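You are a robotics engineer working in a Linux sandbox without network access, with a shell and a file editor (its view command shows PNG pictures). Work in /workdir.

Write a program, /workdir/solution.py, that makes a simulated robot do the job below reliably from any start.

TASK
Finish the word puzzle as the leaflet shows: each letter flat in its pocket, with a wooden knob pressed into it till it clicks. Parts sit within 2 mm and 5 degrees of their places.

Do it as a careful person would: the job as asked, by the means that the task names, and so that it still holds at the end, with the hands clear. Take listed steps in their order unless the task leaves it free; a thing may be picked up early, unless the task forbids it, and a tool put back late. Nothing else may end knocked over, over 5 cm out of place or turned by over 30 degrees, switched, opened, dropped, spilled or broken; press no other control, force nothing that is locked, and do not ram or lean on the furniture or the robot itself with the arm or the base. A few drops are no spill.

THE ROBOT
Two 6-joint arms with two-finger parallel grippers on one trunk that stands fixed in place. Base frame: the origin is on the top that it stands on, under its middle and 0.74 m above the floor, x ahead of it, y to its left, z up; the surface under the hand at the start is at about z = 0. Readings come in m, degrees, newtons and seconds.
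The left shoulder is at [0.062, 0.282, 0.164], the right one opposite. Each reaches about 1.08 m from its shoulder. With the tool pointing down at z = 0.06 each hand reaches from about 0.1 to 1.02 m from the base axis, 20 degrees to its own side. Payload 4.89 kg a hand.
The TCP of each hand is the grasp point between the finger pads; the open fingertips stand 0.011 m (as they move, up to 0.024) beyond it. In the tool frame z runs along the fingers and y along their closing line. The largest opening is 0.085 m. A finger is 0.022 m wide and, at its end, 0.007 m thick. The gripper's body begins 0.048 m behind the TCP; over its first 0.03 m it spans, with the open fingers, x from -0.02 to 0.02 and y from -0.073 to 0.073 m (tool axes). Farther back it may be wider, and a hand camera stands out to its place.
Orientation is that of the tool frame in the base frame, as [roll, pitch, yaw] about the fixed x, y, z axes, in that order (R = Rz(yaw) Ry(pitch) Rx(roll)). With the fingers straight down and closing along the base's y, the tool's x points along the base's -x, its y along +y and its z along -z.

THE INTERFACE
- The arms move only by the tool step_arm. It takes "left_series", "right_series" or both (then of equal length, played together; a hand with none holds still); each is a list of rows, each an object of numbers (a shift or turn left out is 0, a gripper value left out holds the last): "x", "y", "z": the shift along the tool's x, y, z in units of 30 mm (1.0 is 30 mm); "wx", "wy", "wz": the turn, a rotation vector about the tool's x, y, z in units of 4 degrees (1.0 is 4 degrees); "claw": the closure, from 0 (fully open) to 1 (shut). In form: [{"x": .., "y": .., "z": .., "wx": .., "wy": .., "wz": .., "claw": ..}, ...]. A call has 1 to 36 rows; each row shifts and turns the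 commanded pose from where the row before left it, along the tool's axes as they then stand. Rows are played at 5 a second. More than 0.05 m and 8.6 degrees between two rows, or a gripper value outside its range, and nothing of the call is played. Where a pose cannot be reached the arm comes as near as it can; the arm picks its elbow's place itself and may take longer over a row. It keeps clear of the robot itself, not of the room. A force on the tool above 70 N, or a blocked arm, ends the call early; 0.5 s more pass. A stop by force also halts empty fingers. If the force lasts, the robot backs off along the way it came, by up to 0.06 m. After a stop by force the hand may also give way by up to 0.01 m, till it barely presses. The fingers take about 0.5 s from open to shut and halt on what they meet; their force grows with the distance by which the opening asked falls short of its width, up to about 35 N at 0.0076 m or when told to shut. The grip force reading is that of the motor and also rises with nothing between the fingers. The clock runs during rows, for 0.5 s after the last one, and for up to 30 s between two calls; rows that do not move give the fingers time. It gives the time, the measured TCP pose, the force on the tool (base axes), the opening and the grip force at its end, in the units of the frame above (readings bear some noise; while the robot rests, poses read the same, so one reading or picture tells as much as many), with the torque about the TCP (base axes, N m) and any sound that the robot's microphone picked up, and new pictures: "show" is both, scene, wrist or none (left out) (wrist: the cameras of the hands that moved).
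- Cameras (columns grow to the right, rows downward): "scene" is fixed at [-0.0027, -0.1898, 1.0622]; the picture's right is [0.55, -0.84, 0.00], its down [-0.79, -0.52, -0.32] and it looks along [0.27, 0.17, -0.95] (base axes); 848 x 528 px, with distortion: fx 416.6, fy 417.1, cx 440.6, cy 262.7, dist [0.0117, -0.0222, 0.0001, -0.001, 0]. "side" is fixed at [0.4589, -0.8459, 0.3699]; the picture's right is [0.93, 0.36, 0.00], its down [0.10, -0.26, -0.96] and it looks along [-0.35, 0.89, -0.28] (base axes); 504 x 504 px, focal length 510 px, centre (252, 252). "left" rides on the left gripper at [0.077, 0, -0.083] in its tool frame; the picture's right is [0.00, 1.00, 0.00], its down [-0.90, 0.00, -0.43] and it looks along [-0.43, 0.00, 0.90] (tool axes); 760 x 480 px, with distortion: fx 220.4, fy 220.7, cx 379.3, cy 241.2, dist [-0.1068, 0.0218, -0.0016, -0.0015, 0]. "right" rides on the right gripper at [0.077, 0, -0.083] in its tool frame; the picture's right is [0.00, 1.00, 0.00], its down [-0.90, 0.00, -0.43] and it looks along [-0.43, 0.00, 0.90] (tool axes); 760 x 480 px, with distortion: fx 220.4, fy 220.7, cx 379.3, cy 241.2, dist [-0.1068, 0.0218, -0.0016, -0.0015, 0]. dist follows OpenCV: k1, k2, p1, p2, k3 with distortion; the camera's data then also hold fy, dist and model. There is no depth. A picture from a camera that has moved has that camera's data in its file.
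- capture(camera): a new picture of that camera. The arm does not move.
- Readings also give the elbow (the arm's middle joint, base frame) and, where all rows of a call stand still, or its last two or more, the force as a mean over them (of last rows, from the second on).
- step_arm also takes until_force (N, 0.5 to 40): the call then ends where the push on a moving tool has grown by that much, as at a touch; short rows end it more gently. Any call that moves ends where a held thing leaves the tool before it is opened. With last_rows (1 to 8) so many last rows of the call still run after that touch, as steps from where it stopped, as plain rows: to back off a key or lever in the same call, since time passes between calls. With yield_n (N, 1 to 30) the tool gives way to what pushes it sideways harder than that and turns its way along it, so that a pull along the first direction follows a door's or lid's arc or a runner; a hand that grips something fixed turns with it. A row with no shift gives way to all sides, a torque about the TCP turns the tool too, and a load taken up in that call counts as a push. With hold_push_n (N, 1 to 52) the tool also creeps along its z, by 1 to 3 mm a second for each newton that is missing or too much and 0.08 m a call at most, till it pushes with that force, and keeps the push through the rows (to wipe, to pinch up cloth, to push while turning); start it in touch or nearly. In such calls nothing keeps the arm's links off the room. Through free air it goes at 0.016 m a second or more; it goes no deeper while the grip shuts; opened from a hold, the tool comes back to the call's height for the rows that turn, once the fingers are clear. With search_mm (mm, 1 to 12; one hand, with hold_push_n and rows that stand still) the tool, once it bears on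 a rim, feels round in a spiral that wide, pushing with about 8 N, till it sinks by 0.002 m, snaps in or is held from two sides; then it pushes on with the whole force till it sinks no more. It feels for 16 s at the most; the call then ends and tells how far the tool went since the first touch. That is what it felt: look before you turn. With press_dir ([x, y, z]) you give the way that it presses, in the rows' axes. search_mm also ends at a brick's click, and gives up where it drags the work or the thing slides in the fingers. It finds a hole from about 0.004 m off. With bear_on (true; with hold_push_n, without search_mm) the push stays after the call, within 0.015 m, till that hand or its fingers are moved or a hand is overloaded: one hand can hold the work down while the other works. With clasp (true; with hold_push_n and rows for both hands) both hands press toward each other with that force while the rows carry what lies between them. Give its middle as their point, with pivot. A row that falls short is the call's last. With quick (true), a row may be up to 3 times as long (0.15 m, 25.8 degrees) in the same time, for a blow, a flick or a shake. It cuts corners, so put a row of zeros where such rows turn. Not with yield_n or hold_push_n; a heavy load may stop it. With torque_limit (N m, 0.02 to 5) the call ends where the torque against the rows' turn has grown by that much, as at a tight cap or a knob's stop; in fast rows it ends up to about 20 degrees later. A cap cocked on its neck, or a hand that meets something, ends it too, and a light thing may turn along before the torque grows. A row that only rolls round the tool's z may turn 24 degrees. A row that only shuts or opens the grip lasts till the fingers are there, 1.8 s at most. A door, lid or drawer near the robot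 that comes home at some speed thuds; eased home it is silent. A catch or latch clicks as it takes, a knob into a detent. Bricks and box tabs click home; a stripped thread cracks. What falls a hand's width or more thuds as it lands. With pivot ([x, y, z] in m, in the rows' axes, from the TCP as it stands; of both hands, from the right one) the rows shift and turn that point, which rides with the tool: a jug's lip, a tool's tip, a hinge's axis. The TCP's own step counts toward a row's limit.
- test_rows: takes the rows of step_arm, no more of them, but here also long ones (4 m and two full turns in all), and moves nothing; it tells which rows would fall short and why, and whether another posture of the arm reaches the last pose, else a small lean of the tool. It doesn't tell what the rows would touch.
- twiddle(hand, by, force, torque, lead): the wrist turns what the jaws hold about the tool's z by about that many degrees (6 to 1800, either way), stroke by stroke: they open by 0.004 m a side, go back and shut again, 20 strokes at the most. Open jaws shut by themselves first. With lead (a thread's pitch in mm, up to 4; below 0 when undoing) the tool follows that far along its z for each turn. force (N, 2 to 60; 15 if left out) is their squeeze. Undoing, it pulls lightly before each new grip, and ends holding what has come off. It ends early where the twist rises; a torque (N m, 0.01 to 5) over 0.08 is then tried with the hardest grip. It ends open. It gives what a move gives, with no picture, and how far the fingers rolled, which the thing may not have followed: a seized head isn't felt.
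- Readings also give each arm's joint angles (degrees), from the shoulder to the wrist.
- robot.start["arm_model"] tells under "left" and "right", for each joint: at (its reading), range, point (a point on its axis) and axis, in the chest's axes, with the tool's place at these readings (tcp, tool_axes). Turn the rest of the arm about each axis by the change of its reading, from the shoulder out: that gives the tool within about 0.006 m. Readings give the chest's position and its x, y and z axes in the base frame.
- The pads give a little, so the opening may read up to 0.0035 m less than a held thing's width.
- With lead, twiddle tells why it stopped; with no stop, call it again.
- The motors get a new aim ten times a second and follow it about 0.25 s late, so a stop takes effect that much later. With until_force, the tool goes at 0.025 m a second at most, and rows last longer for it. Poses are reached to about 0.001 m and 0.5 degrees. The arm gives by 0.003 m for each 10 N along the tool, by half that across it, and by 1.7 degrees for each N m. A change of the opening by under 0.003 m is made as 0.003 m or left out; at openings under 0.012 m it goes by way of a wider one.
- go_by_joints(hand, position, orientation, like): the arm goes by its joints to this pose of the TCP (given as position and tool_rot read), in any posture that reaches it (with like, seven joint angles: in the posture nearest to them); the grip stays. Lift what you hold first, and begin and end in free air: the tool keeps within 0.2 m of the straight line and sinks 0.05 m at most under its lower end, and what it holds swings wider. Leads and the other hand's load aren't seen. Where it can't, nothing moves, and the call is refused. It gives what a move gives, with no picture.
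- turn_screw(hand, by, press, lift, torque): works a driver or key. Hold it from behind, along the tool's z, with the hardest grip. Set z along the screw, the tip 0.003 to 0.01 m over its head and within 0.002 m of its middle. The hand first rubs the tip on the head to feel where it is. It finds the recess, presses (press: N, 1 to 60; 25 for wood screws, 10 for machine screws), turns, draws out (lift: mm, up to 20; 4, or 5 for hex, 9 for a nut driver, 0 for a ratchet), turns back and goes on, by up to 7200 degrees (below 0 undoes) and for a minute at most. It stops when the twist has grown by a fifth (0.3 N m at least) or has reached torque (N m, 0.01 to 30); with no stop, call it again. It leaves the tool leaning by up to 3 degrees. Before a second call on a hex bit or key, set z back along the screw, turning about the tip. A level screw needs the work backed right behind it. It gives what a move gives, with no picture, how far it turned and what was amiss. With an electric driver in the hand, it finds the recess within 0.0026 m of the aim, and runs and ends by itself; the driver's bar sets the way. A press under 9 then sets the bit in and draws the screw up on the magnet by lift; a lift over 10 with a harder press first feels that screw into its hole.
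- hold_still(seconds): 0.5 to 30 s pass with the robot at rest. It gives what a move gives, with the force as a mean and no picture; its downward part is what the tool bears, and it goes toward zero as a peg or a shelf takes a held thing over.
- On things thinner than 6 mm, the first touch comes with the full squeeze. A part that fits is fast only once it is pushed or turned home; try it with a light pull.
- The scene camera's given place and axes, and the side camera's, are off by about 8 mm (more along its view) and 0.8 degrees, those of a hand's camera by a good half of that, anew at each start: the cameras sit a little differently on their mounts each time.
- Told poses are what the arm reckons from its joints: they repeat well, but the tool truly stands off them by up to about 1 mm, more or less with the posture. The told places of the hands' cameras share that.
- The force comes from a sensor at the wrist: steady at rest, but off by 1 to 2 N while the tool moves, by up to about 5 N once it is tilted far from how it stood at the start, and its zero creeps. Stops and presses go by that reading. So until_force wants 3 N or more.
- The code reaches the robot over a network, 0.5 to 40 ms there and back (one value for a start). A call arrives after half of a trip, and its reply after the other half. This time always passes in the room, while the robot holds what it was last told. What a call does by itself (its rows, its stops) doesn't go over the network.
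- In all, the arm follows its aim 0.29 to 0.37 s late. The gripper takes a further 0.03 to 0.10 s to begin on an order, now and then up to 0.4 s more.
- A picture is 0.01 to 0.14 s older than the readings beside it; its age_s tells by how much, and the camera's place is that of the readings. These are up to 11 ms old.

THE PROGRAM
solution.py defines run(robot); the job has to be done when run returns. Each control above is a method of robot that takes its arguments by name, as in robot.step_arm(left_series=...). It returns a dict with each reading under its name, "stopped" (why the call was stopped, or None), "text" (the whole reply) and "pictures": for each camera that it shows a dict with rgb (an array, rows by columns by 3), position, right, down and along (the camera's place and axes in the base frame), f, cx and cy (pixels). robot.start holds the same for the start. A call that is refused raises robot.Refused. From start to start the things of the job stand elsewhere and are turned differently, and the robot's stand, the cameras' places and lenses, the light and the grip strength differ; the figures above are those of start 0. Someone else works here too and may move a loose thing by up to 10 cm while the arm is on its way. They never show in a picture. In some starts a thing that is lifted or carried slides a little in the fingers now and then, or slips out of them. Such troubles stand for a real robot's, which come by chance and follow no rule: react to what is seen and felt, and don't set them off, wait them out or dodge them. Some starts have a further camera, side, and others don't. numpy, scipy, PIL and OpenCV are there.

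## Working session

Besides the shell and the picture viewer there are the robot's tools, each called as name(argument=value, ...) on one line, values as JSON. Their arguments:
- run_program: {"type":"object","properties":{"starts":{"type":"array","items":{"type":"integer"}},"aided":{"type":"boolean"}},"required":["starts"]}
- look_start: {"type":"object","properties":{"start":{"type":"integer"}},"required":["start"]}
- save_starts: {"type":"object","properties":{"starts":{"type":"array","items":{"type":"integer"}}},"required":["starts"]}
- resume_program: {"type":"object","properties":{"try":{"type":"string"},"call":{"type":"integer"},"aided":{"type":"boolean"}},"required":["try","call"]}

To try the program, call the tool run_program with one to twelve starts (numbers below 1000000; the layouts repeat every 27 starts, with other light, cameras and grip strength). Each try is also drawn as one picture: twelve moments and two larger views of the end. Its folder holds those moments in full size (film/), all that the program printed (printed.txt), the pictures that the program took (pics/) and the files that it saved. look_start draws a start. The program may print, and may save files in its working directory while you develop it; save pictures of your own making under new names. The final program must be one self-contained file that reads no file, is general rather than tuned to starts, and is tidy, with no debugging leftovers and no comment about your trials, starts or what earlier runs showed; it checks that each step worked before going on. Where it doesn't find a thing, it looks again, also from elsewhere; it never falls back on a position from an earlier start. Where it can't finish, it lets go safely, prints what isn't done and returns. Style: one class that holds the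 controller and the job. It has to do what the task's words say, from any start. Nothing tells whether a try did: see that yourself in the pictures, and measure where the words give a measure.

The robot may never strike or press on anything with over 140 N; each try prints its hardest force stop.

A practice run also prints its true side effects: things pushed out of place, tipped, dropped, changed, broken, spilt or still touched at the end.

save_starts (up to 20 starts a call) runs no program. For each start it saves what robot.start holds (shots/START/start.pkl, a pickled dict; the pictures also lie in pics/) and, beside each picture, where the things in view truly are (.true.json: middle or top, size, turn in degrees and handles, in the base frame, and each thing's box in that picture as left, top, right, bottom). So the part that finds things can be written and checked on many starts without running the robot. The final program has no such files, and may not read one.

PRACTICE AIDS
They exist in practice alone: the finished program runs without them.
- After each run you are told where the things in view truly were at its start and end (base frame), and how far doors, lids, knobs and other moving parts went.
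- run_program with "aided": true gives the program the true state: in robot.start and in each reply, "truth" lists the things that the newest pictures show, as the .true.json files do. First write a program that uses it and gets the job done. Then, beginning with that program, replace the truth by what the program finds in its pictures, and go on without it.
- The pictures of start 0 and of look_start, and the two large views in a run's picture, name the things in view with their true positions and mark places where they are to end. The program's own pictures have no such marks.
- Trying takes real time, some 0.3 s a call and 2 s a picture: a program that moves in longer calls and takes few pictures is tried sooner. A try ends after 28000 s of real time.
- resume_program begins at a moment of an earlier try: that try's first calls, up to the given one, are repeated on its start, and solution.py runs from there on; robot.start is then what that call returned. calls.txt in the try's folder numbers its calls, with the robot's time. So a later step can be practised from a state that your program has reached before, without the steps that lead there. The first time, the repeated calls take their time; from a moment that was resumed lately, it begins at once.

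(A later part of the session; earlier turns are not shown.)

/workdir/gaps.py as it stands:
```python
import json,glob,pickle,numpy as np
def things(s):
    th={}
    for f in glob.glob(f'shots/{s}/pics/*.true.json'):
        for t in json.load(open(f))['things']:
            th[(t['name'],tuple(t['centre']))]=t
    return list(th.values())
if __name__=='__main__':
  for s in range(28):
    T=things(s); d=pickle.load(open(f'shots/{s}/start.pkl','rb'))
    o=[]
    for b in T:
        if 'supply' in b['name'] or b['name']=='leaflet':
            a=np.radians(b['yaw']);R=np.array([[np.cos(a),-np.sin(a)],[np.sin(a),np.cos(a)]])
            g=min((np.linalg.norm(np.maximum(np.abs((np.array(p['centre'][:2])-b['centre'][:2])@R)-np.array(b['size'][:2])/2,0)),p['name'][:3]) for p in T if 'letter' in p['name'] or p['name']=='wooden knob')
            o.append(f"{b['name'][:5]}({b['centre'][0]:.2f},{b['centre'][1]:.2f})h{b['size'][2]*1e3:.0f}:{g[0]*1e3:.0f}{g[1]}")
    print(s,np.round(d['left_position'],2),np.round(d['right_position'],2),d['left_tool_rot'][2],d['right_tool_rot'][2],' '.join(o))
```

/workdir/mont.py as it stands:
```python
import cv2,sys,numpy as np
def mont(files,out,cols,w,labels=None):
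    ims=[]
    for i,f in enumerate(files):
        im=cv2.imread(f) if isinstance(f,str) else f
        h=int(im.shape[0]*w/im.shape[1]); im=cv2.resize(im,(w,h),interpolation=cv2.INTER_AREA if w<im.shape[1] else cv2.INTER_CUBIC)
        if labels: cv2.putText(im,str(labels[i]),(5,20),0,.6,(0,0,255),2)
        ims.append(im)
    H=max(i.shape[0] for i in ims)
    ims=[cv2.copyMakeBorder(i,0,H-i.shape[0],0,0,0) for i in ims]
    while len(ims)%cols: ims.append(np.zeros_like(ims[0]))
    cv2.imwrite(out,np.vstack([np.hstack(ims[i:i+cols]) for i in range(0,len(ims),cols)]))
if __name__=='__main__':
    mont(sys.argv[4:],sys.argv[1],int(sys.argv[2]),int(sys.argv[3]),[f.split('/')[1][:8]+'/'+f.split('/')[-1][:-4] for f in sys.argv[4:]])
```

```bash
cd /workdir && cat src/f_job.py src/dev_log.py
```

```text
    def close_views(self, target, count=3, height=0.135):
        views = []
        for _ in range(count):
            views += filter(None, [self.look_at(target + self.random.normal(size=3) * 4 * MM, height, apart_from=views)])
        return views

    def wide_views(self, again=False):
        """Pictures of the whole table: from set places at first, from nearer and elsewhere when looking again."""
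        if again:
            targets = grid([0.1, 0.36], [-0.2, 0.03, 0.26, 0.47], [0]) + self.random.normal(size=(8, 3)) * [0.03, 0.03, 0]
            return list(filter(None, (self.look_at(target, 0.3) for target in targets)))
        tools = [tool_frame(vec(x, y, z), 180, lean) @ frame(-CAMERA) for x, y, z, lean in SURVEY]
        return [self.picture() for tool in tools if self.travel(joints_for(self.hand, tool))]

    # ------------------------------------------------------------ knowing what lies where

    @property
    def camera(self):
        return self.cameras[self.hand]

    def things(self):
        return [*self.flats.values(), *self.knobs, *self.fixed.values()]

    def level_solids(self, without=None):
        return ([flat_solid(name, self.camera.board) for name in ("board", "base", "stops")]
                + [flat_solid(flat.name, flat.pose) for flat in self.flats.values() if flat is not without])

    def solids(self, without=None):
        knobs = [knob for knob in self.things() if knob.name == "knob" and knob is not without]
        return self.furniture + self.level_solids(without) + [body for knob in knobs for body in solids_of(knob)]

    def board_only(self, view):
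        """A view without the parts that hide some of the board."""
        return cover(view, [carried(thing.pose, points_of(thing.name)) for thing in self.things()])

    def calibrate(self, board):
        """Fits the board's pose and the camera's mounting together, to pictures of the board from all round."""
        views = [self.look_at(place(board) + [0, aside, 0], height, azimuth + np.arange(-30, 31, 15), [lean])
                 for azimuth, aside, height, lean in BOARD_VIEWS]
        views = list(filter(None, views))
        views += self.close_views(place(board), len(BOARD_VIEWS) - len(views), 0.18)
        if self.camera.white is None:
            self.camera.white = table_tint(views, plane(place(board), 0.25, 5 * MM))
        masked, self.camera.correction = [self.board_only(view) for view in views], np.eye(4)
        if not self.flats:
            board = find_flat(masked[:1], SHAPES["board"], place(board), 0.17, 2.5 * MM, 4)[1]
        for count in range(1, len(masked) + 1):
            board = fit(masked[:count], SHAPES["board"], board, FLAT, (8, 5, 3, 2), calibrate=True)
        board = fit(masked, SHAPES["board"], board, FLAT, (2, 1.5, 1.5), calibrate=True)
        self.camera.board = board if agreement(masked, SHAPES["board"], board) > 0.7 else None
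        return views

    def survey(self):
        """Finds the board, the furniture and all the parts."""
        table = vec(0.25, 0.1, 0)
        for attempt in range(4):
            views = self.wide_views(again=attempt > 0)
            self.camera.white = table_tint(views, plane(table, (0.25, 0.4), 5 * MM))
            score, board = find_flat(views, SHAPES["board"], table, (0.3, 0.45), 4 * MM, 6)
            near_views = self.calibrate(board) if score > 0.4 else []
            if self.camera.board is not None:
                self.furniture = find_furniture(views, self.camera.board)
                self.scan(views + near_views)
                return
        raise RuntimeError("the board is not to be found")

    def scan(self, views):
        """Notes the letters, the block and whatever may be a knob, anywhere on the table."""
        board = self.camera.board
        views = [cover(view, [piece for body in self.furniture for piece in solid_pieces(body)]) for view in views]
        centre = place(board) + [0.03, 0, 0]
        for name in (*WORD, "block"):
            if name not in self.flats:
                score, pose = find_flat(views, SHAPES[name], centre, 0.25 if name == "block" else (0.34, 0.52), 3 * MM, 6)
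                if score > 0.2:
                    self.flats[name] = part(name, pose)
        for strength, spot in knob_spots(views, board, self.level_solids(), centre, (0.34, 0.52), 2 * MM):
            if all(length(spot - middle(knob)) > 0.02 for knob in self.knobs):
                self.knobs.append(part("knob", frame(spot - [7 * MM, 0, 0]), strength))

    def follow_board(self, views):
        """The board has a little play between its stops."""
        self.camera.board = fit([self.board_only(view) for view in views], SHAPES["board"], self.camera.board, BOARD_PLAY)

    def inspect(self, centre):
        """Looks closely at the things round a point; those that are not there any more are forgotten."""
        views = self.close_views(centre)
        if not views:
            raise RuntimeError("no picture can be taken of a part")
        if ground(centre[None], self.level_solids()[:3]).any():
            self.follow_board(views)
        board = self.camera.board

        def near(thing, reach=0.04):
            return length((middle(thing) - centre)[:2]) < reach

        for flat in [flat for flat in self.flats.values() if near(flat, 0.11) and flat.name not in self.fixed]:
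            score, pose = find_part(views, flat, board, self.level_solids(flat))
            if score > 0.45:
                flat.pose = pose
                flat.fresh = near(flat)
                flat.seated = flat.name in WORD and (np.abs(to_twist(inverse(board @ POCKET[flat.name]) @ pose)) < SEAT).all()
            elif near(flat, 0.02):
                del self.flats[flat.name]
        standing = [pose for name, flat in self.flats.items() if flat.seated and near(flat) and name not in self.fixed
                    for pose in self.standing_knobs(views, name)]
        views = [cover(view, [carried(pose, KNOB_POINTS) for pose in standing]) for view in views]
        found = [part("knob", pose) for pose in standing + find_knobs(views, board, self.level_solids(), centre, 0.065)]
        for knob in found:
            knob.fresh = near(knob)
        self.knobs = found + [knob for knob in self.knobs if not near(knob, 0.05)
                              and all(length(middle(knob) - middle(new)) > 0.015 for new in found)]

    def hole(self, name):
        letter = self.flats.get(name)
        return carried(letter.pose if letter and letter.seated else self.camera.board @ POCKET[name], HOLE[name][None])[0]

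    def standing_knobs(self, views, name):
        """The pose of the knob that stands in a letter's hole, if one does."""
        shape = knob_shape(self.camera.board)
        poses = [fit(views, shape, frame(self.hole(name) + height * UP, 0, 90), STANDING) for height in (PEG_ROOT, PEG_TIP)]
        score, pose = best([(agreement(views, shape, pose), pose) for pose in poses])
        return [pose] if score > 0.55 else []

    def stands_in(self, knob, name):
        peg = carried(knob.pose, vec([PEG_TIP], 0, 0))[0]
        return dip_of(knob.pose) > 75 and length((peg - self.hole(name))[:2]) < 3 * MM

    def perched(self, knob):
        """Whether a knob lies on the board or on another thing, and not on the table alone."""
        under = ground(carried(knob.pose, vec([0, 9, 20], 0, 0) * MM), self.level_solids(), MM)
        return under.max() > 0 or (knob.rank == 1 and abs(dip_of(knob.pose) - LYING_DIP) > 9)

    # ------------------------------------------------------------ planning

    def homes(self, thing):
        """The poses in which a thing is to end; a knob's peg is at the mouth of the next hole."""
        if thing.name in WORD:
            return (self.camera.board @ POCKET[thing.name])[None]
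        return frame(self.hole(WORD[len(self.fixed)]) + PEG_TIP * UP, np.arange(0, 360, 15), 90)

    def varied_grips(self, hand, thing, others, for_setting=False):
        """The free grips on a thing; the more setbacks there have been, the less the cheapest one is preferred."""
        grips = free_grips(hand, thing, others, for_setting)
        return altered(grips, cost=grips.cost + self.random.random(len(grips.cost)) * 2.5 * max(self.setbacks - 1, 0))

    def way_home(self, thing, others):
        """(grip, goal) by which the right hand can bring a thing straight to its place, or None."""
        goals = self.homes(thing)
        costs = self.random.random(len(goals)) * self.setbacks
        way = delivery("right", self.varied_grips("right", thing, others, for_setting=True), goals, costs, others)
        return way and (way[0], goals[way[1]])

    def way_aside(self, hand, thing, others):
        """(grip, goal) by which a hand can lay a thing on bare table, best where it has a way home from; or None."""
        grips = self.varied_grips(hand, thing, others)
        goals, costs = spare_places(thing, others)
        first = way = delivery(hand, grips, goals, costs, others)
        for _ in range(30):
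            if way is None or self.way_home(altered(thing, pose=goals[way[1]]), others):
                break
            costs[(np.abs(wrap(yaw(goals) - yaw(goals[way[1]]))) < 1) & (length(place(goals) - place(goals[way[1]])) < 0.1)] = np.nan
            way = delivery(hand, grips, goals, costs, others)
        way = way or first
        return way and (way[0], goals[way[1]])

    # ------------------------------------------------------------ handling

    def hover_over(self, tool):
        if not self.travel(joints_for(self.hand, shifted(tool, HOVER * UP))):
            raise RuntimeError("the arm did not get where it was going")

    def approach(self, tool, height):
        """Down to a little over a pose, and exactly there."""
        over = shifted(tool, height * UP)
        if not self.play([over], stride=0.012, until_force=3 * TOUCH):
            raise RuntimeError("the hand was held up on its way down")
        self.settle(over)

    def shape_of(self, thing):
        return knob_shape(self.camera.board) if thing.name == "knob" else SHAPES[thing.name]

    def come_down_to(self, thing, tool, opening):
        """Checks from above that a thing is still there and brings the tool near; gives the tool pose as it has to be."""
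        for other in self.things():
            other.fresh = False
        self.opening[self.hand] = opening
        self.hover_over(tool)
        views, shape = [self.picture()], self.shape_of(thing)
        pose = fit(views, shape, thing.pose, NEAR_LYING if thing.name == "knob" else NEAR_FLAT, (3, 2, 1.5))
        shift = (middle(altered(thing, pose=pose)) - middle(thing)) * [1, 1, 0]
        if agreement(views, shape, pose) < 0.4 or length(shift) > 3 * MM or length(to_twist(inverse(pose) @ thing.pose)[3:]) > 8:
            raise RuntimeError("a part is not where it was")
        thing.pose = shifted(thing.pose, shift)
        self.approach(shifted(tool, shift), 0.02)
        return shifted(tool, shift)

    def take(self, thing, grip):
        """Grips a thing and lifts it."""
        short = self.lower(self.come_down_to(thing, grip.tool, grip.opening))
        if short > 2.5 * MM:
            raise RuntimeError("the fingers came down on something")
        if self.readings["stopped"]:
            self.play([shifted(self.tool(), 0.8 * MM * UP)])
        self.set_opening(0.0)
        self.held = Record(thing=thing, grip=grip, source=self.tool(), pose=inverse(self.tool()) @ thing.pose)
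        self.held.pose[1, 3] = grip.held[1, 3]
        self.load = carried(self.held.pose, points_of(thing.name))
        if abs(self.width() - grip.width) > 4.5 * MM:
            raise RuntimeError("the grip is not the one planned")
        self.rise()
        if abs(self.width() - grip.width) > 4.5 * MM:
            raise RuntimeError("a part has slipped out")

    def roll_clear(self, knob, tool, stroke):
        """Rolls a knob a little way under the shut fingertips, away from what it lies against."""
        if not MM < self.lower(shifted(self.come_down_to(knob, tool, 0.0), -3 * MM * UP)) < 5 * MM:
            raise RuntimeError("the fingers did not come down on the knob")
        pressing = shifted(self.tool(), -1.2 * MM * UP)
        self.play([pressing, shifted(pressing, stroke)], stride=0.002)
        knob.pose = shifted(knob.pose, stroke / 2)
        self.rise()

    def look_in_hand(self):
        """Measures how the held thing sits in the fingers; gives the picture."""
        held, view = self.held, self.picture()
        shape, tool = self.shape_of(held.thing), self.tool()
        if self.width() < 6 * MM:
            raise RuntimeError("a part has slipped out")
        near = fit([view], shape, tool @ held.pose, HELD[int(held.thing.name == "knob")], (3, 2, 1.5, 1.5))
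        far = fit([view], shape, tool @ held.pose, 5 * HELD[int(held.thing.name == "knob")], (8, 6, 4, 3, 2, 1.5, 1.5))
        score, held.thing.pose = best([(agreement([view], shape, near), near), (agreement([view], shape, far) - 0.1, far)])
        held.pose = inverse(tool) @ held.thing.pose
        if score < 0.35:
            raise RuntimeError("a part has shifted in the fingers")
        return view

    def let_go(self):
        thing = self.held.thing
        thing.pose = self.tool() @ self.held.pose
        thing.pose = shifted(thing.pose, min(0.04 - middle(thing)[2], 0.0) * UP)
        self.set_opening(min(max(self.held.grip.opening, self.width() + 4 * MM), FULL_OPENING))
        self.held, self.load = None, np.empty((0, 3))
        self.rise()

    def set_down(self, tool):
        self.hover_over(tool)
        self.lower(shifted(tool, -4 * MM * UP))
        self.let_go()
        self.setbacks = 0

    def aim_home(self, goal):
        """The tool pose that brings the held thing to a pose given in the board's axes, measured from right above."""
        self.hover_over(self.camera.board @ goal @ inverse(self.held.pose))
        self.follow_board([self.look_in_hand()])
        tool = self.camera.board @ goal @ inverse(self.held.pose)
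        if room(self.hand, shifted(tool, 6 * MM * UP)[None], self.held.grip.opening, self.solids(self.held.thing))[0] < -2 * MM:
            raise RuntimeError("a part sits badly in the fingers")
        return tool

    def lay_in(self, name):
        """Lowers the held letter into its pocket, and lets go only if it has gone in."""
        for x, y in ((0, 0), (0, 0), (1, 0), (-1, 0), (0, 1), (0, -1)):
            tool = self.aim_home(POCKET[name] @ frame(vec(x, y, 0) * MM))
            self.approach(tool, 0.011)
            if self.lower(shifted(tool, -2 * MM * UP)) < 5.7 * MM:
                return self.let_go()
            self.rise()
        raise RuntimeError(f"the {name} does not go into its pocket")

    def stand_in(self, goal):
        """Feels the held knob's peg into the hole and leaves it standing there."""
        tool = self.aim_home(inverse(self.camera.board) @ goal)
        self.approach(tool, 6 * MM)
        self.lower(shifted(tool, -4 * MM * UP))
        if self.width() > 6 * MM:
            self.send([{}] * 5, hold_push_n=8, press_dir=(-self.tool()[2, :3]).tolist())
            self.aim[self.hand] = self.tool()
        self.let_go()

    def press(self, knob, name):
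        """Presses a standing knob home with the shut fingertips; tells whether it clicked or went all the way down."""
        top = self.hole(name) + (PEG_ROOT + HEAD_TOP) * UP
        top[:2] = place(knob.pose)[:2]
        tools = tool_frame(top, np.arange(0, 360, 15)) @ frame(-fingertip(0.0) * UP)
        self.opening[self.hand], knob.fresh = 0.0, False
        tools = tools[room(self.hand, tools, 0.0, self.solids(knob)) > 0]
        number = self.go_to_any(shifted(tools, HOVER * UP), np.zeros(len(tools)))
        if number is None:
            raise RuntimeError("there is no room to press a knob")
        tool = tools[number]
        self.approach(tool, 0.011)
        clicked = False
        self.lower(shifted(tool, -3 * MM * UP))
        for force in (22, 36, 52):
            clicked |= "snap" in str(self.send([{}] * 8, hold_push_n=force).get("heard"))
            proud = place(self.tool())[2] - place(tool)[2]
            if clicked or proud < MM:
                break
        self.aim[self.hand] = self.tool()
        self.rise()
        return clicked or abs(proud) < 1.5 * MM

    # ------------------------------------------------------------ the job

    def put_aside(self, thing):
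        """Lays a thing on bare table; where the hand cannot take it, sees to it that it can be taken."""
        others = self.solids(thing)
        way = self.way_aside(self.hand, thing, others)
        rolling = thing.name == "knob" and not self.perched(thing) and drag(self.hand, thing, others)
        if rolling and (way is None or way[0].cost > 8 or self.setbacks % 4 == 3) and solid_gap(place(thing.pose), others) < 0.025:
            return self.roll_clear(thing, *rolling)
        if way:
            self.take(thing, way[0])
            return self.set_down(way[1] @ inverse(way[0].held))
        if self.hand == "right" and self.way_aside("left", thing, others):
            return self.hand_over(thing)
        loose = [other for other in [*self.knobs, *self.flats.values()] if other is not thing and other.name != "block"
                 and other.rank == 1 and not other.seated and length(middle(other) - middle(thing)) < 0.08]
        for other in sorted(loose, key=lambda other: length(middle(other) - middle(thing))):
            if self.way_aside(self.hand, other, self.solids(other)):
                return self.put_aside(other)
        thing.fresh = False
        raise RuntimeError("no grip can be had on a part")

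    def hand_over(self, thing):
        """Has the left hand bring a thing to where the right one can take it."""
        board, centre = self.camera.board, middle(thing)
        self.take_turn("left")
        if self.camera.board is None:
            self.calibrate(board)
        if self.camera.board is None:
            raise RuntimeError("the left camera does not make out the board")
        thing.fresh = False
        self.inspect(centre)
        alike = [other for other in self.things() if other.name == thing.name and other.fresh]
        if alike:
            self.put_aside(min(alike, key=lambda other: length(middle(other) - centre)))

    def next_thing(self, name):
        """What has to be dealt with next for a letter to lie in its pocket with a knob in it; None if it is lost."""
        letter = self.flats.get(name)
        if letter is None:
            return None
        if not letter.seated:
            in_the_way = [knob for knob in self.knobs if self.perched(knob) and (
                length(middle(knob) - middle(letter)) < 0.06 or length(middle(knob) - self.hole(name)) < 0.1)]
            return (in_the_way + [letter])[0]
        return max(self.knobs, default=None, key=lambda knob: knob.rank + 2 * self.stands_in(knob, name)
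                   + (length(middle(knob) - self.hole(name)) < 0.05) + 0.5 * knob.fresh)

    def step(self, name):
        """Takes one step toward a letter's lying in its pocket with a knob pressed into it."""
        self.take_turn("right")
        thing = self.next_thing(name)
        if thing is None:
            return self.scan(self.wide_views(again=True))
        if not thing.fresh:
            return self.inspect(middle(thing))
        seated = self.flats[name].seated
        if thing.name == "knob" and seated and self.stands_in(thing, name):
            if self.press(thing, name):
                self.knobs = [knob for knob in self.knobs if knob is not thing]
                self.fixed[name] = altered(thing, pose=frame(self.hole(name) + PEG_ROOT * UP, 0, 90))
            return None
        ready = thing.name == name or (seated and not self.perched(thing))
        way = ready and self.setbacks % 4 != 3 and self.way_home(thing, self.solids(thing))
        if not way:
            return self.put_aside(thing)
        self.take(thing, way[0])
        return self.lay_in(name) if thing.name == name else self.stand_in(way[1])

    def recover(self):
        """After a setback: puts back what the hand holds, and clears the hand from the table."""
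        self.setbacks += 1
        if self.held is not None:
            self.set_opening(0.0)
            source = self.held.source
            if self.width() > 6 * MM and length(place(self.tool()) - place(source)) > 3 * MM:
                self.rise()
                self.travel(joints_for(self.hand, shifted(source, HOVER * UP)))
                self.lower(shifted(self.tool(), (place(source) - place(self.tool()))[2] * UP))
            self.let_go()
        self.rise()

    def work(self):
        for hand in MIRROR:
            self.hand = hand
            self.rise(0.33)
            if hand == "right":
                self.travel(DRAWN_IN)
        self.take_turn("right")
        self.survey()
        for name in WORD:
            self.setbacks = 0
            for _ in range(40):
                try:
                    self.step(name)
                except RuntimeError as setback:
                    print(f"Setback at the {name}: {setback}.")
                    self.recover()
                if name in self.fixed:
                    break
            else:
                raise RuntimeError(f"too many setbacks at the {name}")

    def run(self):
        try:
            self.work()
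        except (RuntimeError, self.robot.Refused) as trouble:
            self.recover()
            print(f"Not finished, as {trouble}. Still to do: {', '.join(name for name in WORD if name not in self.fixed)}.")
        self.rise(0.15)


def run(robot):
    WordPuzzle(robot).run()


import pickle,builtins,time,traceback,sys
_log=open('log.txt','w')
def print(*a): builtins.print(*a,file=_log,flush=True)
np.set_printoptions(precision=1,suppress=True,linewidth=200)
COL=dict(P='red l',L='yellow l',A='green l',Y='blue l',knob='wooden knob',block='block')
def _d(name,pose): return f"{name}({place(pose)[0]*1e3:.1f},{place(pose)[1]*1e3:.1f},{place(pose)[2]*1e3:.1f} y{yaw(pose):.1f} d{dip_of(pose):.1f}"+(f" r{np.degrees(np.arcsin(pose[2,1])):.1f})" if name!='knob' else ')')
_agreement=agreement
class Dev(WordPuzzle):
    n=0; truth=None; depth=0
    def err(self,name,pose):
        if not self.truth: return ''
        c=carried(pose,np.array([[dict(P=.0149,L=.01385,knob=.009).get(name,0),0,0 if name=='knob' else .0055]]))[0]
        T=[t for t in self.truth if COL[name] in t['name'] and (name=='block' or 'block' not in t['name'])]
        if not T: return '[no truth]'
        t=min(T,key=lambda t:length(c-t['centre']))
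        return f"[err {(c-t['centre'])*1e3} tyaw {t['yaw']} tilt {t['tilt']}]"
    def picture(self):
        cap=self.robot.capture; box={}
        class R:
            def capture(s,**k): box['o']=cap(**k); return box['o']
        rob,self.robot=self.robot,R()
        try: v=super().picture()
        finally: self.robot=rob
        o=box['o']; self.truth=o.get('truth') or None
        pic=dict(o['pictures'][self.hand]); pic['rgb']=cv2.imencode('.png',pic['rgb'])[1]
        pickle.dump(dict(pic=pic,tool=self.tool(),w=self.width(),hand=self.hand,tag=sys._getframe(1).f_code.co_name,truth=self.truth,q=self.joints(),camera=self.camera,flats=self.flats,knobs=self.knobs,fixed=self.fixed,furniture=self.furniture,held=self.held),open(f'v_{self.n:03d}.pkl','wb')); self.n+=1
        return v
    def send(self,rows,**k):
        r=super().send(rows,**k); st=r['stopped'] or ''
        if st or r.get('heard') or 'hold_push_n' in k:
            print('    send',*[f'{a}={b}' for a,b in k.items() if a!='press_dir'],'|','touch' if 'as much as was asked' in st else st[:90],'|',r.get('heard') or '',place(self.tool())*1e3,'w%.1f'%(self.width()*1e3),np.array(r.get(self.hand+'_mean force',r[self.hand+'_wrist_force'])))
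        return r
    def roll_clear(self,knob,tool,stroke):
        print('ROLL',_d('knob',knob.pose),stroke*1e3,f'v{self.n}'); super().roll_clear(knob,tool,stroke)
    def play(self,path,*a,**k):
        r=super().play(path,*a,**k)
        if not r and not self.readings['stopped']: print('    ASTRAY',to_twist(inverse(path[-1])@self.tool())*[1e3,1e3,1e3,1,1,1],self.joints())
        return r
    def travel(self,goal):
        r=super().travel(goal)
        if not r: print('    travel failed',goal)
        return r
    def calibrate(self,board):
        v=super().calibrate(board); b=self.camera.board
        print('calibrate',self.hand,len(v),b is not None and _d('B',b),to_twist(self.camera.correction)*[1e3,1e3,1e3,1,1,1]); return v
    def scan(self,views):
        super().scan(views)
        print('scan',len(views),*[_d(t.name,t.pose) for t in self.flats.values()],*[f"k{middle(k)*1e3}{k.rank:.2f}" for k in self.knobs],'furn',*[place(b.pose)*100 for b in self.furniture])
    def inspect(self,c):
        n=self.n; old=list(self.knobs); super().inspect(c)
        print(f"inspect {c*1e3} v{n}-{self.n-1} t{self.readings['time_s']}")
        for t in self.things():
            if t.fresh or (t.name=='knob' and not any(t is o for o in old) and not any(t is o for o in self.fixed.values())): print('   ',_d(t.name,t.pose),'seated' if getattr(t,'seated',0) else '',self.err(t.name,t.pose))
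    def take(self,thing,grip):
        print('take',self.hand,_d(thing.name,thing.pose),f"az{yaw(grip.tool):.0f} lean{-dip_of(grip.tool):.0f} w{grip.width*1e3:.1f} open{grip.opening*1e3:.1f} cost{grip.cost:.1f} v{self.n}")
        super().take(thing,grip); print('    holds w%.1f'%(self.width()*1e3),to_twist(inverse(grip.held)@self.held.pose)*[1e3,1e3,1e3,1,1,1])
    def lower(self,goal):
        r=super().lower(goal); print('    lower short %.1f'%(r*1e3),sys._getframe(1).f_code.co_name); return r
    def look_in_hand(self):
        p=self.held.pose
        try: return super().look_in_hand()
        finally: print(f'    in hand v{self.n-1} w{self.width()*1e3:.1f}',to_twist(inverse(p)@self.held.pose)*[1e3,1e3,1e3,1,1,1],_d(self.held.thing.name,self.held.thing.pose),self.err(self.held.thing.name,self.held.thing.pose))
    def aim_home(self,goal):
        b=self.camera.board; t=super().aim_home(goal); print('    board',to_twist(inverse(b)@self.camera.board)[[0,1,5]]*[1e3,1e3,1],f"az{yaw(t):.0f} lean{-dip_of(t):.0f}",place(t)*1e3); return t
    def press(self,knob,name):
        print('press',name); r=super().press(knob,name); print('PRESSED',name,r,self.readings['time_s']); return r
def agreement(views,shape,pose):
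    a=_agreement(views,shape,pose); f=sys._getframe(1).f_code.co_name
    if f in('come_down_to','look_in_hand','calibrate','standing_knobs') and not(f=='standing_knobs' and a<.3): builtins.print(f' <{f[:4]} {a:.2f}>',file=_log,end='')
    return a
def run(robot):
    c=Dev(robot); t=time.process_time()
    try: c.run()
    except Exception: print(traceback.format_exc()); builtins.print('CRASH',traceback.format_exc()[-300:])
    builtins.print('done',''.join(c.fixed),'t',c.readings['time_s'],'pics',c.n,'cpu %.0f'%(time.process_time()-t))
```

```bash
cd /workdir && cat lv.py lg.sh ed.py lay.py; ls runs
```

```text
# view saved pictures of a dev run: lv.py RUN n [n..]
import sys,pickle,cv2,numpy as np
src=''.join(open(f'/workdir/src/{p}.py').read() for p in ('a_geom','b_shapes','c_camera','d_find','d_grips','e_motion','f_job'))
exec(compile(src,'src','exec'))
from mont import mont
np.set_printoptions(precision=2,suppress=True,linewidth=200)
def load(run,n,camera=None):
    d=pickle.load(open(f'/workdir/runs/{run}/v_{n:03d}.pkl','rb')); d['pic']['rgb']=cv2.imdecode(d['pic']['rgb'],1)
    v=make_view(d['pic'],camera or d['camera'])
    pieces=[carried(d['tool'],p) for p in hand_pieces(d['w'])]+capsule_pieces(MAST,np.s_[:])+capsule_pieces(arm_capsules(d['hand'],d['q'],FULL_OPENING),np.s_[:5])+capsule_pieces(arm_capsules(OTHER[d['hand']],PARKED,FULL_OPENING),np.s_[:5])
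    v=cover(v,pieces+[carried(k.pose,KNOB_POINTS) for k in d['fixed'].values()]); v.d=d
    return v
def loads(run,ns):
    V=[load(run,ns[0])]; return V+[load(run,n,V[0].camera) for n in ns[1:]]
def draw(v,items,z=1):
    im=v.d['pic']['rgb'][...,::-1].copy()
    if z!=1: im=cv2.resize(im,None,fx=z,fy=z,interpolation=cv2.INTER_CUBIC)
    for sh,pose in items:
        for u in project(v,contour(sh,pose,place(eye_pose(v)))[0]):
            cv2.circle(im,tuple(np.round((u+.5)*z-.5).astype(int)),0 if z<3 else 1,(255,0,255),-1)
    return im
def crop(v,im,p,r,z=1):
    u,w=((project(v,p)+.5)*z).astype(int); r*=z
    im=cv2.copyMakeBorder(im,r,r,r,r,0); u=np.clip(u,0,im.shape[1]-2*r); w=np.clip(w,0,im.shape[0]-2*r)
    return im[w:w+2*r,u:u+2*r].copy()
if __name__=='__main__':
    run=sys.argv[1]; ns=[int(a) for a in sys.argv[2:] if ',' not in a]; at=[np.array(eval(a))*1e-3 for a in sys.argv[2:] if ',' in a]
    V=loads(run,ns)
    if at:
        r=int(at[0][3]*1e3) if len(at[0])>3 else 80
        mont([crop(v,draw(v,[],3),at[0][:3],r,3) for v in V],'v/a.png',min(len(V),4),420,ns)
    else: mont([draw(v,[]) for v in V],'v/a.png',min(len(V),2),760,ns)
#!/bin/bash
# brief log: lg.sh RUN
grep -v -e "| touch |" -e "seated \[err" -e "^    holds" -e "^    board" /workdir/runs/$1/log.txt | sed -e 's/tyaw [-0-9.]* //' -e 's/stopped in row [0-9]* (\(right\|left\) hand): //' -e 's/; the commanded pose[^|]*//' -e 's/  */ /g' | uniq | cut -c1-${2:-170}
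def sub(f,a,b):
    f='/workdir/src/'+f+'.py'; s=open(f).read(); assert s.count(a)==1,(f,s.count(a),a); open(f,'w').write(s.replace(a,b))
def rep(f,start,end,new):
    f='/workdir/src/'+f+'.py'; s=open(f).read(); assert s.count(start)==1,(f,s.count(start),start); a=s.index(start); b=s.index(end,a+len(start)) if end else len(s); open(f,'w').write(s[:a]+new+s[b:])
from gaps import things
import numpy as np
for s in range(27):
    T=things(s)
    o=[f"{s}"]
    for t in T:
        if 'letter' in t['name']: o.append(f"{dict(red='P',yellow='L',green='A',blue='Y')[t['name'].split()[0]]}({t['centre'][0]*1e3:.0f},{t['centre'][1]*1e3:.0f},{t['yaw']:.0f})")
    for t in T:
        if t['name']=='wooden knob': o.append(f"k({t['centre'][0]*1e3:.0f},{t['centre'][1]*1e3:.0f},{t['centre'][2]*1e3:.0f})")
    print(' '.join(o))
002_start1
004_start1
005_start1
006_start1
007_start1
008_start1
009_start1
010_start9
011_start0
011_start11
011_start18
011_start8
012_start13
012_start14
012_start17
012_start19
012_start21
012_start22
012_start23
012_start26
012_start5
012_start57
012_start7
012_start9
013_start1
013_start10
013_start11
013_start13
013_start16
013_start17
013_start20
013_start21
013_start24
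013_start30
013_start4
013_start8
014_start2
014_start3
015_start0
015_start1
015_start11
015_start2
015_start26
015_start3
```

```bash
cd /workdir && ./lg.sh 015_start1 150; python lay.py
```

```text
 <cali 0.96>calibrate right 5 B(265.9,211.3,-0.0 y-89.9 d-0.0 r0.0) [ 0.2 6.6 2. 0.2 0. -0.1]
scan 11 P(114.4,-15.9,-0.0 y93.1 d-0.0 r-0.0) L(470.2,186.3,-0.0 y176.8 d-0.0 r0.0) A(445.1,444.9,-0.0 y171.2 d-0.0 r0.0) Y(342.1,-9.8,-0.0 y-151.7 d-
inspect [112.1 -6.4 5.5] v11-13 t55.8
 P(114.0,-16.0,-0.0 y92.5 d0.0 r-0.0) [err [ 0.4 0.8 -0.5] tilt 0]
take right P(114.0,-16.0,-0.0 y92.5 d0.0 r-0.0) az-177 lean30 w45.3 open57.3 cost3.4 v14
 <come 0.94> lower short -0.3 take
 <look 0.93> <look 0.94> in hand v15 w45.1 [-1.4 1.3 -0.1 0.2 0.1 0.2] P(265.9,326.5,54.9 y-89.7 d-0.1 r0.5) [err [1. 1.6 0.4] tilt 0]
 lower short 3.8 lay_in
inspect [268.2 315.1 12.3] v16-18 t95.0
inspect [234.9 3.3 7. ] v19-21 t102.9
 knob(239.5,1.0,7.8 y167.5 d6.8) [err [0.7 0.9 0.8] tilt 83]
take right knob(239.5,1.0,7.8 y167.5 d6.8) az168 lean52 w15.0 open27.0 cost3.2 v22
 <come 0.98> lower short 0.0 take
 <look 0.84> <look 0.97> in hand v23 w14.4 [ 1.4 1.4 -0.3 -0. 4.1 0.1] knob(262.2,325.5,86.5 y85.9 d86.0) [err [ 1.2 1.1 -0.4] tilt 1]
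 lower short 2.9 stand_in
 send hold_push_n=8 | | [259.1 308.7 53.6] w14.4 [-0.8 -1.3 7. ]
 <stan 0.96> <stan 0.96>inspect [260.5 323.9 29.5] v24-26 t143.2
 knob(259.6,324.2,38.8 y-49.5 d88.8) [err [0.7 1. 0.8] tilt 1]
press P
 lower short 7.2 press
 send hold_push_n=22 | | snap [261. 325.1 62.5] w0.0 [-1.2 -2.2 17. ]
 ASTRAY [ 0.1 0.2 10.9 0. -0. -0. ] [ 65. 44.9 69.2 114.7 90.3 -24.9]
PRESSED P True 160.3
inspect [246.9 161.3 12.5] v27-29 t164.9
 knob(288.3,176.5,12.8 y133.1 d7.0) [err [1.2 1. 0.7] tilt 83]
inspect [282.9 182.3 11.8] v30-32 t170.5
 knob(288.2,176.6,12.5 y132.9 d7.6) [err [1.2 1.1 0.3] tilt 83]
take right knob(288.2,176.6,12.5 y132.9 d7.6) az-47 lean0 w15.0 open27.0 cost7.0 v33
 <come 0.86> lower short -0.6 take
 lower short 3.3 set_down
inspect [463.8 193.5 5.5] v34-36 t199.7
 L(471.0,186.7,-0.0 y177.0 d0.0 r0.0) [err [ 1.2 1.4 -0.5] tilt 0]
take right L(471.0,186.7,-0.0 y177.0 d0.0 r0.0) az87 lean0 w15.5 open27.5 cost0.8 v37
 <come 0.85> lower short 0.2 take
 <look 0.94> <look 0.94> in hand v38 w15.6 [-1.1 0.4 0. -0. -0.2 0.7] L(266.2,261.7,54.4 y-89.3 d-0.3 r0.3) [err [ 0.3 1.8 -0. ] tilt 0]
 lower short 6.6 lay_in
 <look 0.92> <look 0.94> in hand v39 w15.6 [-0.2 -0.4 0. 0.1 -0.1 0. ] L(265.6,260.0,55.1 y-90.0 d0.2 r-0.0) [err [-0.4 1.1 -0.5] tilt 1]
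 lower short 3.2 lay_in
inspect [259. 253.5 11.7] v40-42 t251.0
inspect [259.2 -29.1 6. ] v43-45 t259.4
 knob(263.5,-35.5,7.6 y123.6 d6.7) [err [ 0.5 0.9 -0.5] tilt 83]
take right knob(263.5,-35.5,7.6 y123.6 d6.7) az124 lean52 w15.0 open27.0 cost3.2 v46
 <come 0.98> lower short 0.4 take
 <look 0.00> <look 0.00> in hand v47 w14.4 [ 0.1 0.1 0. -0. -0. -0. ] knob(258.4,260.2,88.6 y-41.3 d89.8) [err [0.4 0.2 0.6] tilt 0]
Setback at the L: a part has shifted in the fingers.
 lower short 0.2 recover
inspect [258.5 -29.2 6.8] v48-50 t298.9
 knob(264.0,-35.0,7.8 y123.9 d7.1) [err [ 1. 1.4 -0.3] tilt 83]
take right knob(264.0,-35.0,7.8 y123.9 d7.1) az124 lean52 w15.0 open27.0 cost3.1 v51
 <come 0.98> lower short -0.9 take
 <look 0.87> <look 0.92> in hand v52 w14.9 [-0.1 0.3 -0. -0. 0.3 0.8] knob(258.0,260.1,88.5 y48.3 d89.2) [err [0.1 0.2 0.5] tilt 1]
 lower short 3.5 stand_in
 send hold_push_n=8 | | [267. 247.5 52. ] w14.4 [-0.4 -1.4 7.1]
 <stan 0.91> <stan 0.91>inspect [259.6 260.6 30. ] v53-55 t340.3
 knob(259.6,261.3,38.9 y129.7 d88.4) [err [0.4 1.5 0.9] tilt 1]
 knob(260.2,245.8,18.9 y1.3 d7.1) [err [ 10.1 -14. -11.2] tilt 1]
press L
 lower short 6.9 press
 send hold_push_n=22 | | snap [259.6 262.9 62.4] w0.0 [-0.8 -1.1 17.1]
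 ASTRAY [ 0.1 0.9 10.5 -0.2 0. -0. ] [ 62.8 37.4 82.6 120.1 89.9 -102.2]
PRESSED L True 356.6
take right knob(260.2,245.8,18.9 y1.3 d7.1) az91 lean0 w28.3 open40.3 cost8.4 v56
 <come 0.43> lower short 0.4 take
Setback at the A: the grip is not the one planned.
inspect [269.4 246.8 17.9] v57-59 t379.6
 knob(274.8,278.7,18.7 y2.6 d7.3) [err [24.7 18.1 -6.4] tilt 2]
take right knob(274.8,278.7,18.7 y2.6 d7.3) az-177 lean0 w15.0 open27.0 cost5.4 v60
 <come 0.42> lower short -0.3 take
Setback at the A: the grip is not the one planned.
inspect [282.8 279.9 17.7] v61-63 t405.6
inspect [446.4 451.6 5.5] v64-66 t416.2
 A(446.0,445.4,0.0 y171.3 d-0.0 r-0.0) [err [ 1. 1.4 -0.5] tilt 0]
take right A(446.0,445.4,0.0 y171.3 d-0.0 r-0.0) az-122 lean-30 w53.9 open65.9 cost3.4 v67
 <come 0.92> lower short -0.0 take
Setback at the A: the grip is not the one planned.
inspect [447.2 451.9 5.4] v68-70 t443.1
inspect [507.2 373.2 5.5] v71-73 t449.4
 A(503.8,367.3,0.0 y151.2 d-0.0 r-0.0) [err [ 0.8 1.3 -0.5] tilt 0]
 knob(571.0,387.7,8.2 y86.8 d6.1) [err [300.5 -51.4 1.2] tilt 83]
take right A(503.8,367.3,0.0 y151.2 d-0.0 r-0.0) az38 lean30 w53.9 open65.9 cost3.5 v74
 <come 0.93> lower short 0.1 take
 lower short 3.9 set_down
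inspect [470.4 -89.7 5. ] v75-77 t489.7
 A(464.2,-92.2,-0.0 y120.8 d-0.0 r-0.0) [err [ 1.2 0.8 -0.5] tilt 0]
take right A(464.2,-92.2,-0.0 y120.8 d-0.0 r-0.0) az-172 lean0 w53.9 open65.9 cost0.4 v78
 <come 0.93> lower short -0.0 take
 <look 0.79> <look 0.82> in hand v79 w54.0 [-0.5 2. -0.2 0.5 -0. 0.1] A(269.0,181.0,53.0 y-90.3 d-0.0 r0.3) [err [1. 1. 0.5] tilt 0]
 lower short 3.3 lay_in
inspect [260.2 180.3 11.8] v80-82 t528.6
inspect [571.5 395.6 7.3] v83-85 t536.3
 knob(578.8,430.8,7.9 y-112.6 d6.9) [err [304.4 -25.5 0.8] tilt 83]
 knob(568.8,382.5,8.3 y96.5 d6.3) [err [296.8 -56.6 1.3] tilt 83]
Setback at the A: no grip can be had on a part.
inspect [575.8 423.4 7. ] v86-88 t546.5
inspect [156.9 325.3 7. ] v89-91 t558.3
 knob(148.1,332.1,7.4 y-41.6 d7.5) [err [0.7 1.1 0.3] tilt 83]
take right knob(148.1,332.1,7.4 y-41.6 d7.5) az138 lean40 w15.0 open27.0 cost3.9 v92
 <come 0.98> lower short 0.3 take
 lower short 3.8 set_down
inspect [260.6 -30.1 5.9] v93-95 t590.8
 knob(257.7,-22.9,7.5 y-62.1 d7.6) [err [ 0.9 1.2 -0.7] tilt 83]
take right knob(257.7,-22.9,7.5 y-62.1 d7.6) az-62 lean52 w15.0 open27.0 cost3.2 v96
 <come 0.98> lower short 0.4 take
 <look 0.89> <look 0.93> in hand v97 w14.4 [ 0.9 0. 0.1 0. -0.2 -0.8] knob(280.5,180.7,87.2 y110.3 d89.5) [err [ 1.5 -0.2 1.2] tilt 1]
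 lower short 3.1 stand_in
 send hold_push_n=8 | | [264. 180. 52.6] w14.4 [-1.6 -1.6 6.7]
 <stan 0.87> <stan 0.87>inspect [280.2 180. 29. ] v98-100 t633.9
 knob(279.8,180.9,37.4 y104.7 d88.5) [err [0.8 1.1 0.4] tilt 2]
press A
 lower short 6.6 press
 send hold_push_n=22 | | snap [280.9 181. 62.2] w0.0 [-1.1 -1.7 17.7]
 ASTRAY [-0.2 -0.2 9.5 0.2 -0. 0. ] [ 57.8 29.3 96.2 125.3 90.1 87.5]
PRESSED A True 651.6
inspect [344.8 -14. 5.5] v101-103 t657.0
 Y(342.4,-9.2,-0.0 y-151.6 d-0.0 r-0.0) [err [ 0.4 0.8 -0.5] tilt 0]
take right Y(342.4,-9.2,-0.0 y-151.6 d-0.0 r-0.0) az-62 lean0 w15.5 open27.5 cost0.4 v104
 <come 0.93> lower short 0.3 take
 <look 0.55> <look 0.80> in hand v105 w15.6 [-1.1 0.5 -2.4 -1.2 0.4 -0.2] Y(266.3,116.3,53.6 y-90.4 d0.5 r-1.3) [err [ 0.4 1.2 -1.9] tilt 0]
 lower short 1.2 lay_in
inspect [271.9 115.8 9.7] v106-108 t694.5
 knob(295.2,117.1,18.7 y-47.6 d7.1) [err [ 21.2 -69.5 -6.4] tilt 2]
take right knob(295.2,117.1,18.7 y-47.6 d7.1) az-48 lean0 w15.0 open27.0 cost4.6 v109
 <come 0.24>Setback at the Y: a part is not where it was.
inspect [300.6 111.2 17.8] v110-112 t706.0
inspect [272.9 447.3 7. ] v113-115 t714.4
 knob(270.5,457.8,7.9 y-80.4 d6.7) [err [1. 1. 0.9] tilt 83]
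take right knob(270.5,457.8,7.9 y-80.4 d6.7) az100 lean0 w15.0 open27.0 cost0.0 v116
 <come 0.98> lower short 0.4 take
 lower short 4.7 set_down
inspect [470.6 299.9 6.8] v117-119 t753.0
 knob(465.5,304.6,7.8 y-31.0 d7.7) [err [ 1.1 1. -0.4] tilt 83]
take right knob(465.5,304.6,7.8 y-31.0 d7.7) az-31 lean52 w15.0 open27.0 cost3.3 v120
 <come 0.98> lower short -0.1 take
 <look 0.00> <look 0.00> in hand v121 w14.4 [ 0.2 0.1 0. -0. -0.1 0.2] knob(267.3,116.5,88.8 y85.5 d89.9) [err [-0.7 0.5 0.8] tilt 1]
Setback at the Y: a part has shifted in the fingers.
 lower short 0.4 recover
inspect [474.1 299.6 7.1] v122-124 t797.6
 knob(468.0,304.9,8.2 y-32.3 d6.1) [err [0.5 1.1 0.2] tilt 83]
take right knob(468.0,304.9,8.2 y-32.3 d6.1) az-32 lean52 w15.0 open27.0 cost3.3 v125
 <come 0.98> lower short -0.2 take
 <look 0.00> <look 0.00> in hand v126 w14.4 [ 0.1 0.3 0. -0. -0. 0.7] knob(266.6,116.3,90.6 y135.5 d89.4) [err [-0.5 0.4 0.6] tilt 1]
Setback at the Y: a part has shifted in the fingers.
 lower short 0.3 recover
inspect [477.7 300.1 7.7] v127-129 t833.1
 knob(471.7,304.8,8.1 y-33.2 d7.7) [err [ 1.2 1. -0.1] tilt 83]
take right knob(471.7,304.8,8.1 y-33.2 d7.7) az-33 lean52 w15.0 open27.0 cost4.1 v130
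 <come 0.98> lower short 0.3 take
 <look 0.00> <look 0.00> in hand v131 w14.4 [ 0.3 0.2 0. -0. -0.2 0.5] knob(267.4,116.4,88.9 y111.1 d89.1) [err [-0.7 -0.4 -0.1] tilt 1]
Setback at the Y: a part has shifted in the fingers.
 lower short -0.2 recover
inspect [479.8 302.1 6.7] v132-134 t870.5
 knob(473.3,307.3,7.7 y-34.0 d6.6) [err [ 0.7 1.3 -0.3] tilt 83]
take right knob(473.3,307.3,7.7 y-34.0 d6.6) az146 lean0 w15.0 open27.0 cost0.7 v135
 <come 0.98> lower short 0.2 take
 lower short 4.0 set_down
inspect [410.9 29.2 6.3] v136-138 t899.9
 knob(407.8,37.2,7.4 y-61.0 d7.2) [err [ 1.1 1.4 -0.7] tilt 83]
take right knob(407.8,37.2,7.4 y-61.0 d7.2) az-61 lean45 w15.0 open27.0 cost4.2 v139
 <come 0.98> lower short 0.2 take
 <look 0.91> <look 0.92> in hand v140 w14.4 [ 0.5 0.3 0. 0. -0.2 0.8] knob(266.1,116.5,87.9 y42.6 d88.8) [err [-0.8 0.6 0.9] tilt 1]
 lower short 2.2 stand_in
 send hold_push_n=8 | | [284. 115.9 49.3] w14.4 [ 0.3 -0.4 6.7]
 <stan 0.92> <stan 0.93>inspect [266.3 116. 29. ] v141-143 t941.7
 knob(267.6,116.8,36.6 y50.9 d86.6) [err [1. 2.2 0.6] tilt 3]
 knob(298.5,194.6,18.8 y-51.3 d7.0) [err [24.1 7.6 -6.3] tilt 1]
press Y
 lower short 6.4 press
 send hold_push_n=22 | | snap [268.8 117.7 62.4] w0.0 [-2.6 -1.8 17.6]
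 ASTRAY [-0.4 1.2 9.4 -0.1 0. 0. ] [ 55.3 22. 107.9 129.8 90. -124.6]
PRESSED Y True 960.3
0 P(56,-127,134) L(122,298,174) A(353,335,-172) Y(395,-107,-153) k(253,38,17) k(110,151,6) k(325,-259,6) k(193,104,13)
1 P(113,-2,92) L(456,186,177) A(445,444,171) Y(342,-10,-152) k(230,2,6) k(154,325,6) k(243,166,16) k(271,448,6)
2 P(46,-95,-77) L(83,203,25) A(287,325,72) Y(378,-126,-7) k(103,-118,6) k(365,214,6) k(399,43,6) k(399,141,6)
3 P(257,-151,-160) L(80,91,55) A(277,281,115) Y(363,-173,82) k(405,190,6) k(166,-187,6) k(408,36,6) k(331,214,6)
4 P(259,-113,102) L(196,461,108) A(354,317,-32) Y(462,43,-151) k(453,234,6) k(427,385,6) k(197,-72,6) k(423,76,6)
5 P(146,-111,-101) L(381,225,-93) A(284,407,63) Y(292,-69,-128) k(39,257,6) k(112,314,6) k(199,128,18) k(48,122,6)
6 P(283,-185,97) L(195,411,102) A(302,325,-41) Y(428,-54,76) k(193,52,6) k(222,-144,6) k(208,-68,6) k(371,-49,6)
7 P(367,-44,11) L(371,131,19) A(340,261,49) Y(265,-223,36) k(88,170,6) k(294,-138,6) k(76,-175,6) k(214,129,17)
8 P(308,-64,-98) L(428,408,-86) A(215,396,162) Y(415,31,168) k(158,57,6) k(158,298,6) k(171,219,6) k(387,205,6)
9 P(91,-169,-148) L(164,304,-176) A(385,241,102) Y(426,-157,-46) k(167,101,18) k(317,-248,6) k(326,-184,6) k(344,-270,6)
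10 P(118,76,-68) L(287,556,-98) A(479,334,79) Y(440,1,174) k(316,35,6) k(424,170,6) k(172,412,6) k(385,446,6)
11 P(98,17,162) L(91,290,-153) A(78,177,-80) Y(218,-138,26) k(290,33,6) k(118,283,17) k(305,230,6) k(98,211,6)
12 P(155,-169,-6) L(323,278,123) A(95,295,30) Y(278,-252,49) k(106,45,6) k(300,-2,6) k(304,111,6) k(378,99,6)
13 P(421,3,-97) L(81,294,-51) A(426,121,-20) Y(309,-58,93) k(193,30,18) k(263,-119,6) k(378,294,7) k(148,0,6)
14 P(101,-54,-8) L(191,383,-90) A(321,340,-167) Y(12,132,17) k(367,-65,6) k(159,228,18) k(300,-108,6) k(339,149,6)
15 P(278,-152,-68) L(483,164,-95) A(262,349,24) Y(148,-116,34) k(463,52,6) k(145,264,6) k(196,66,10) k(450,313,6)
16 P(82,95,-93) L(264,405,-69) A(430,439,-178) Y(193,-130,62) k(403,502,6) k(470,285,6) k(176,241,6) k(297,31,6)
17 P(180,-140,111) L(475,264,-147) A(262,400,179) Y(385,-179,119) k(361,-42,6) k(303,75,18) k(380,400,7) k(303,-44,7)
18 P(350,-35,6) L(184,388,90) A(489,337,-91) Y(476,22,-112) k(390,304,6) k(289,82,13) k(422,158,6) k(212,-89,6)
19 P(322,-123,-91) L(302,384,136) A(438,303,7) Y(103,-8,26) k(486,-10,6) k(279,-15,18) k(378,235,7) k(396,-166,6)
20 P(425,-33,99) L(54,281,-3) A(298,308,-164) Y(215,-204,102) k(148,213,6) k(166,-126,6) k(93,83,7) k(373,-160,6)
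21 P(111,-140,-153) L(198,352,1) A(276,343,158) Y(256,-114,-1) k(168,136,6) k(238,156,14) k(195,42,6) k(404,244,6)
22 P(103,-91,-41) L(271,337,-142) A(341,189,171) Y(353,-238,-169) k(103,-81,17) k(391,87,6) k(281,-203,6) k(191,238,6)
23 P(137,-282,-124) L(78,244,-48) A(261,348,-42) Y(306,-164,-137) k(402,256,6) k(69,219,17) k(413,200,6) k(180,-99,6)
24 P(43,-109,-1) L(-7,164,91) A(329,213,-31) Y(262,-147,-81) k(118,-131,6) k(220,216,6) k(156,259,6) k(97,144,6)
25 P(66,-163,154) L(116,262,23) A(203,362,-122) Y(316,-108,51) k(469,-22,6) k(153,119,6) k(195,16,6) k(374,301,6)
26 P(261,-213,-66) L(254,283,95) A(249,385,-125) Y(418,-93,-17) k(396,-221,6) k(119,287,6) k(376,202,6) k(281,-34,14)
```

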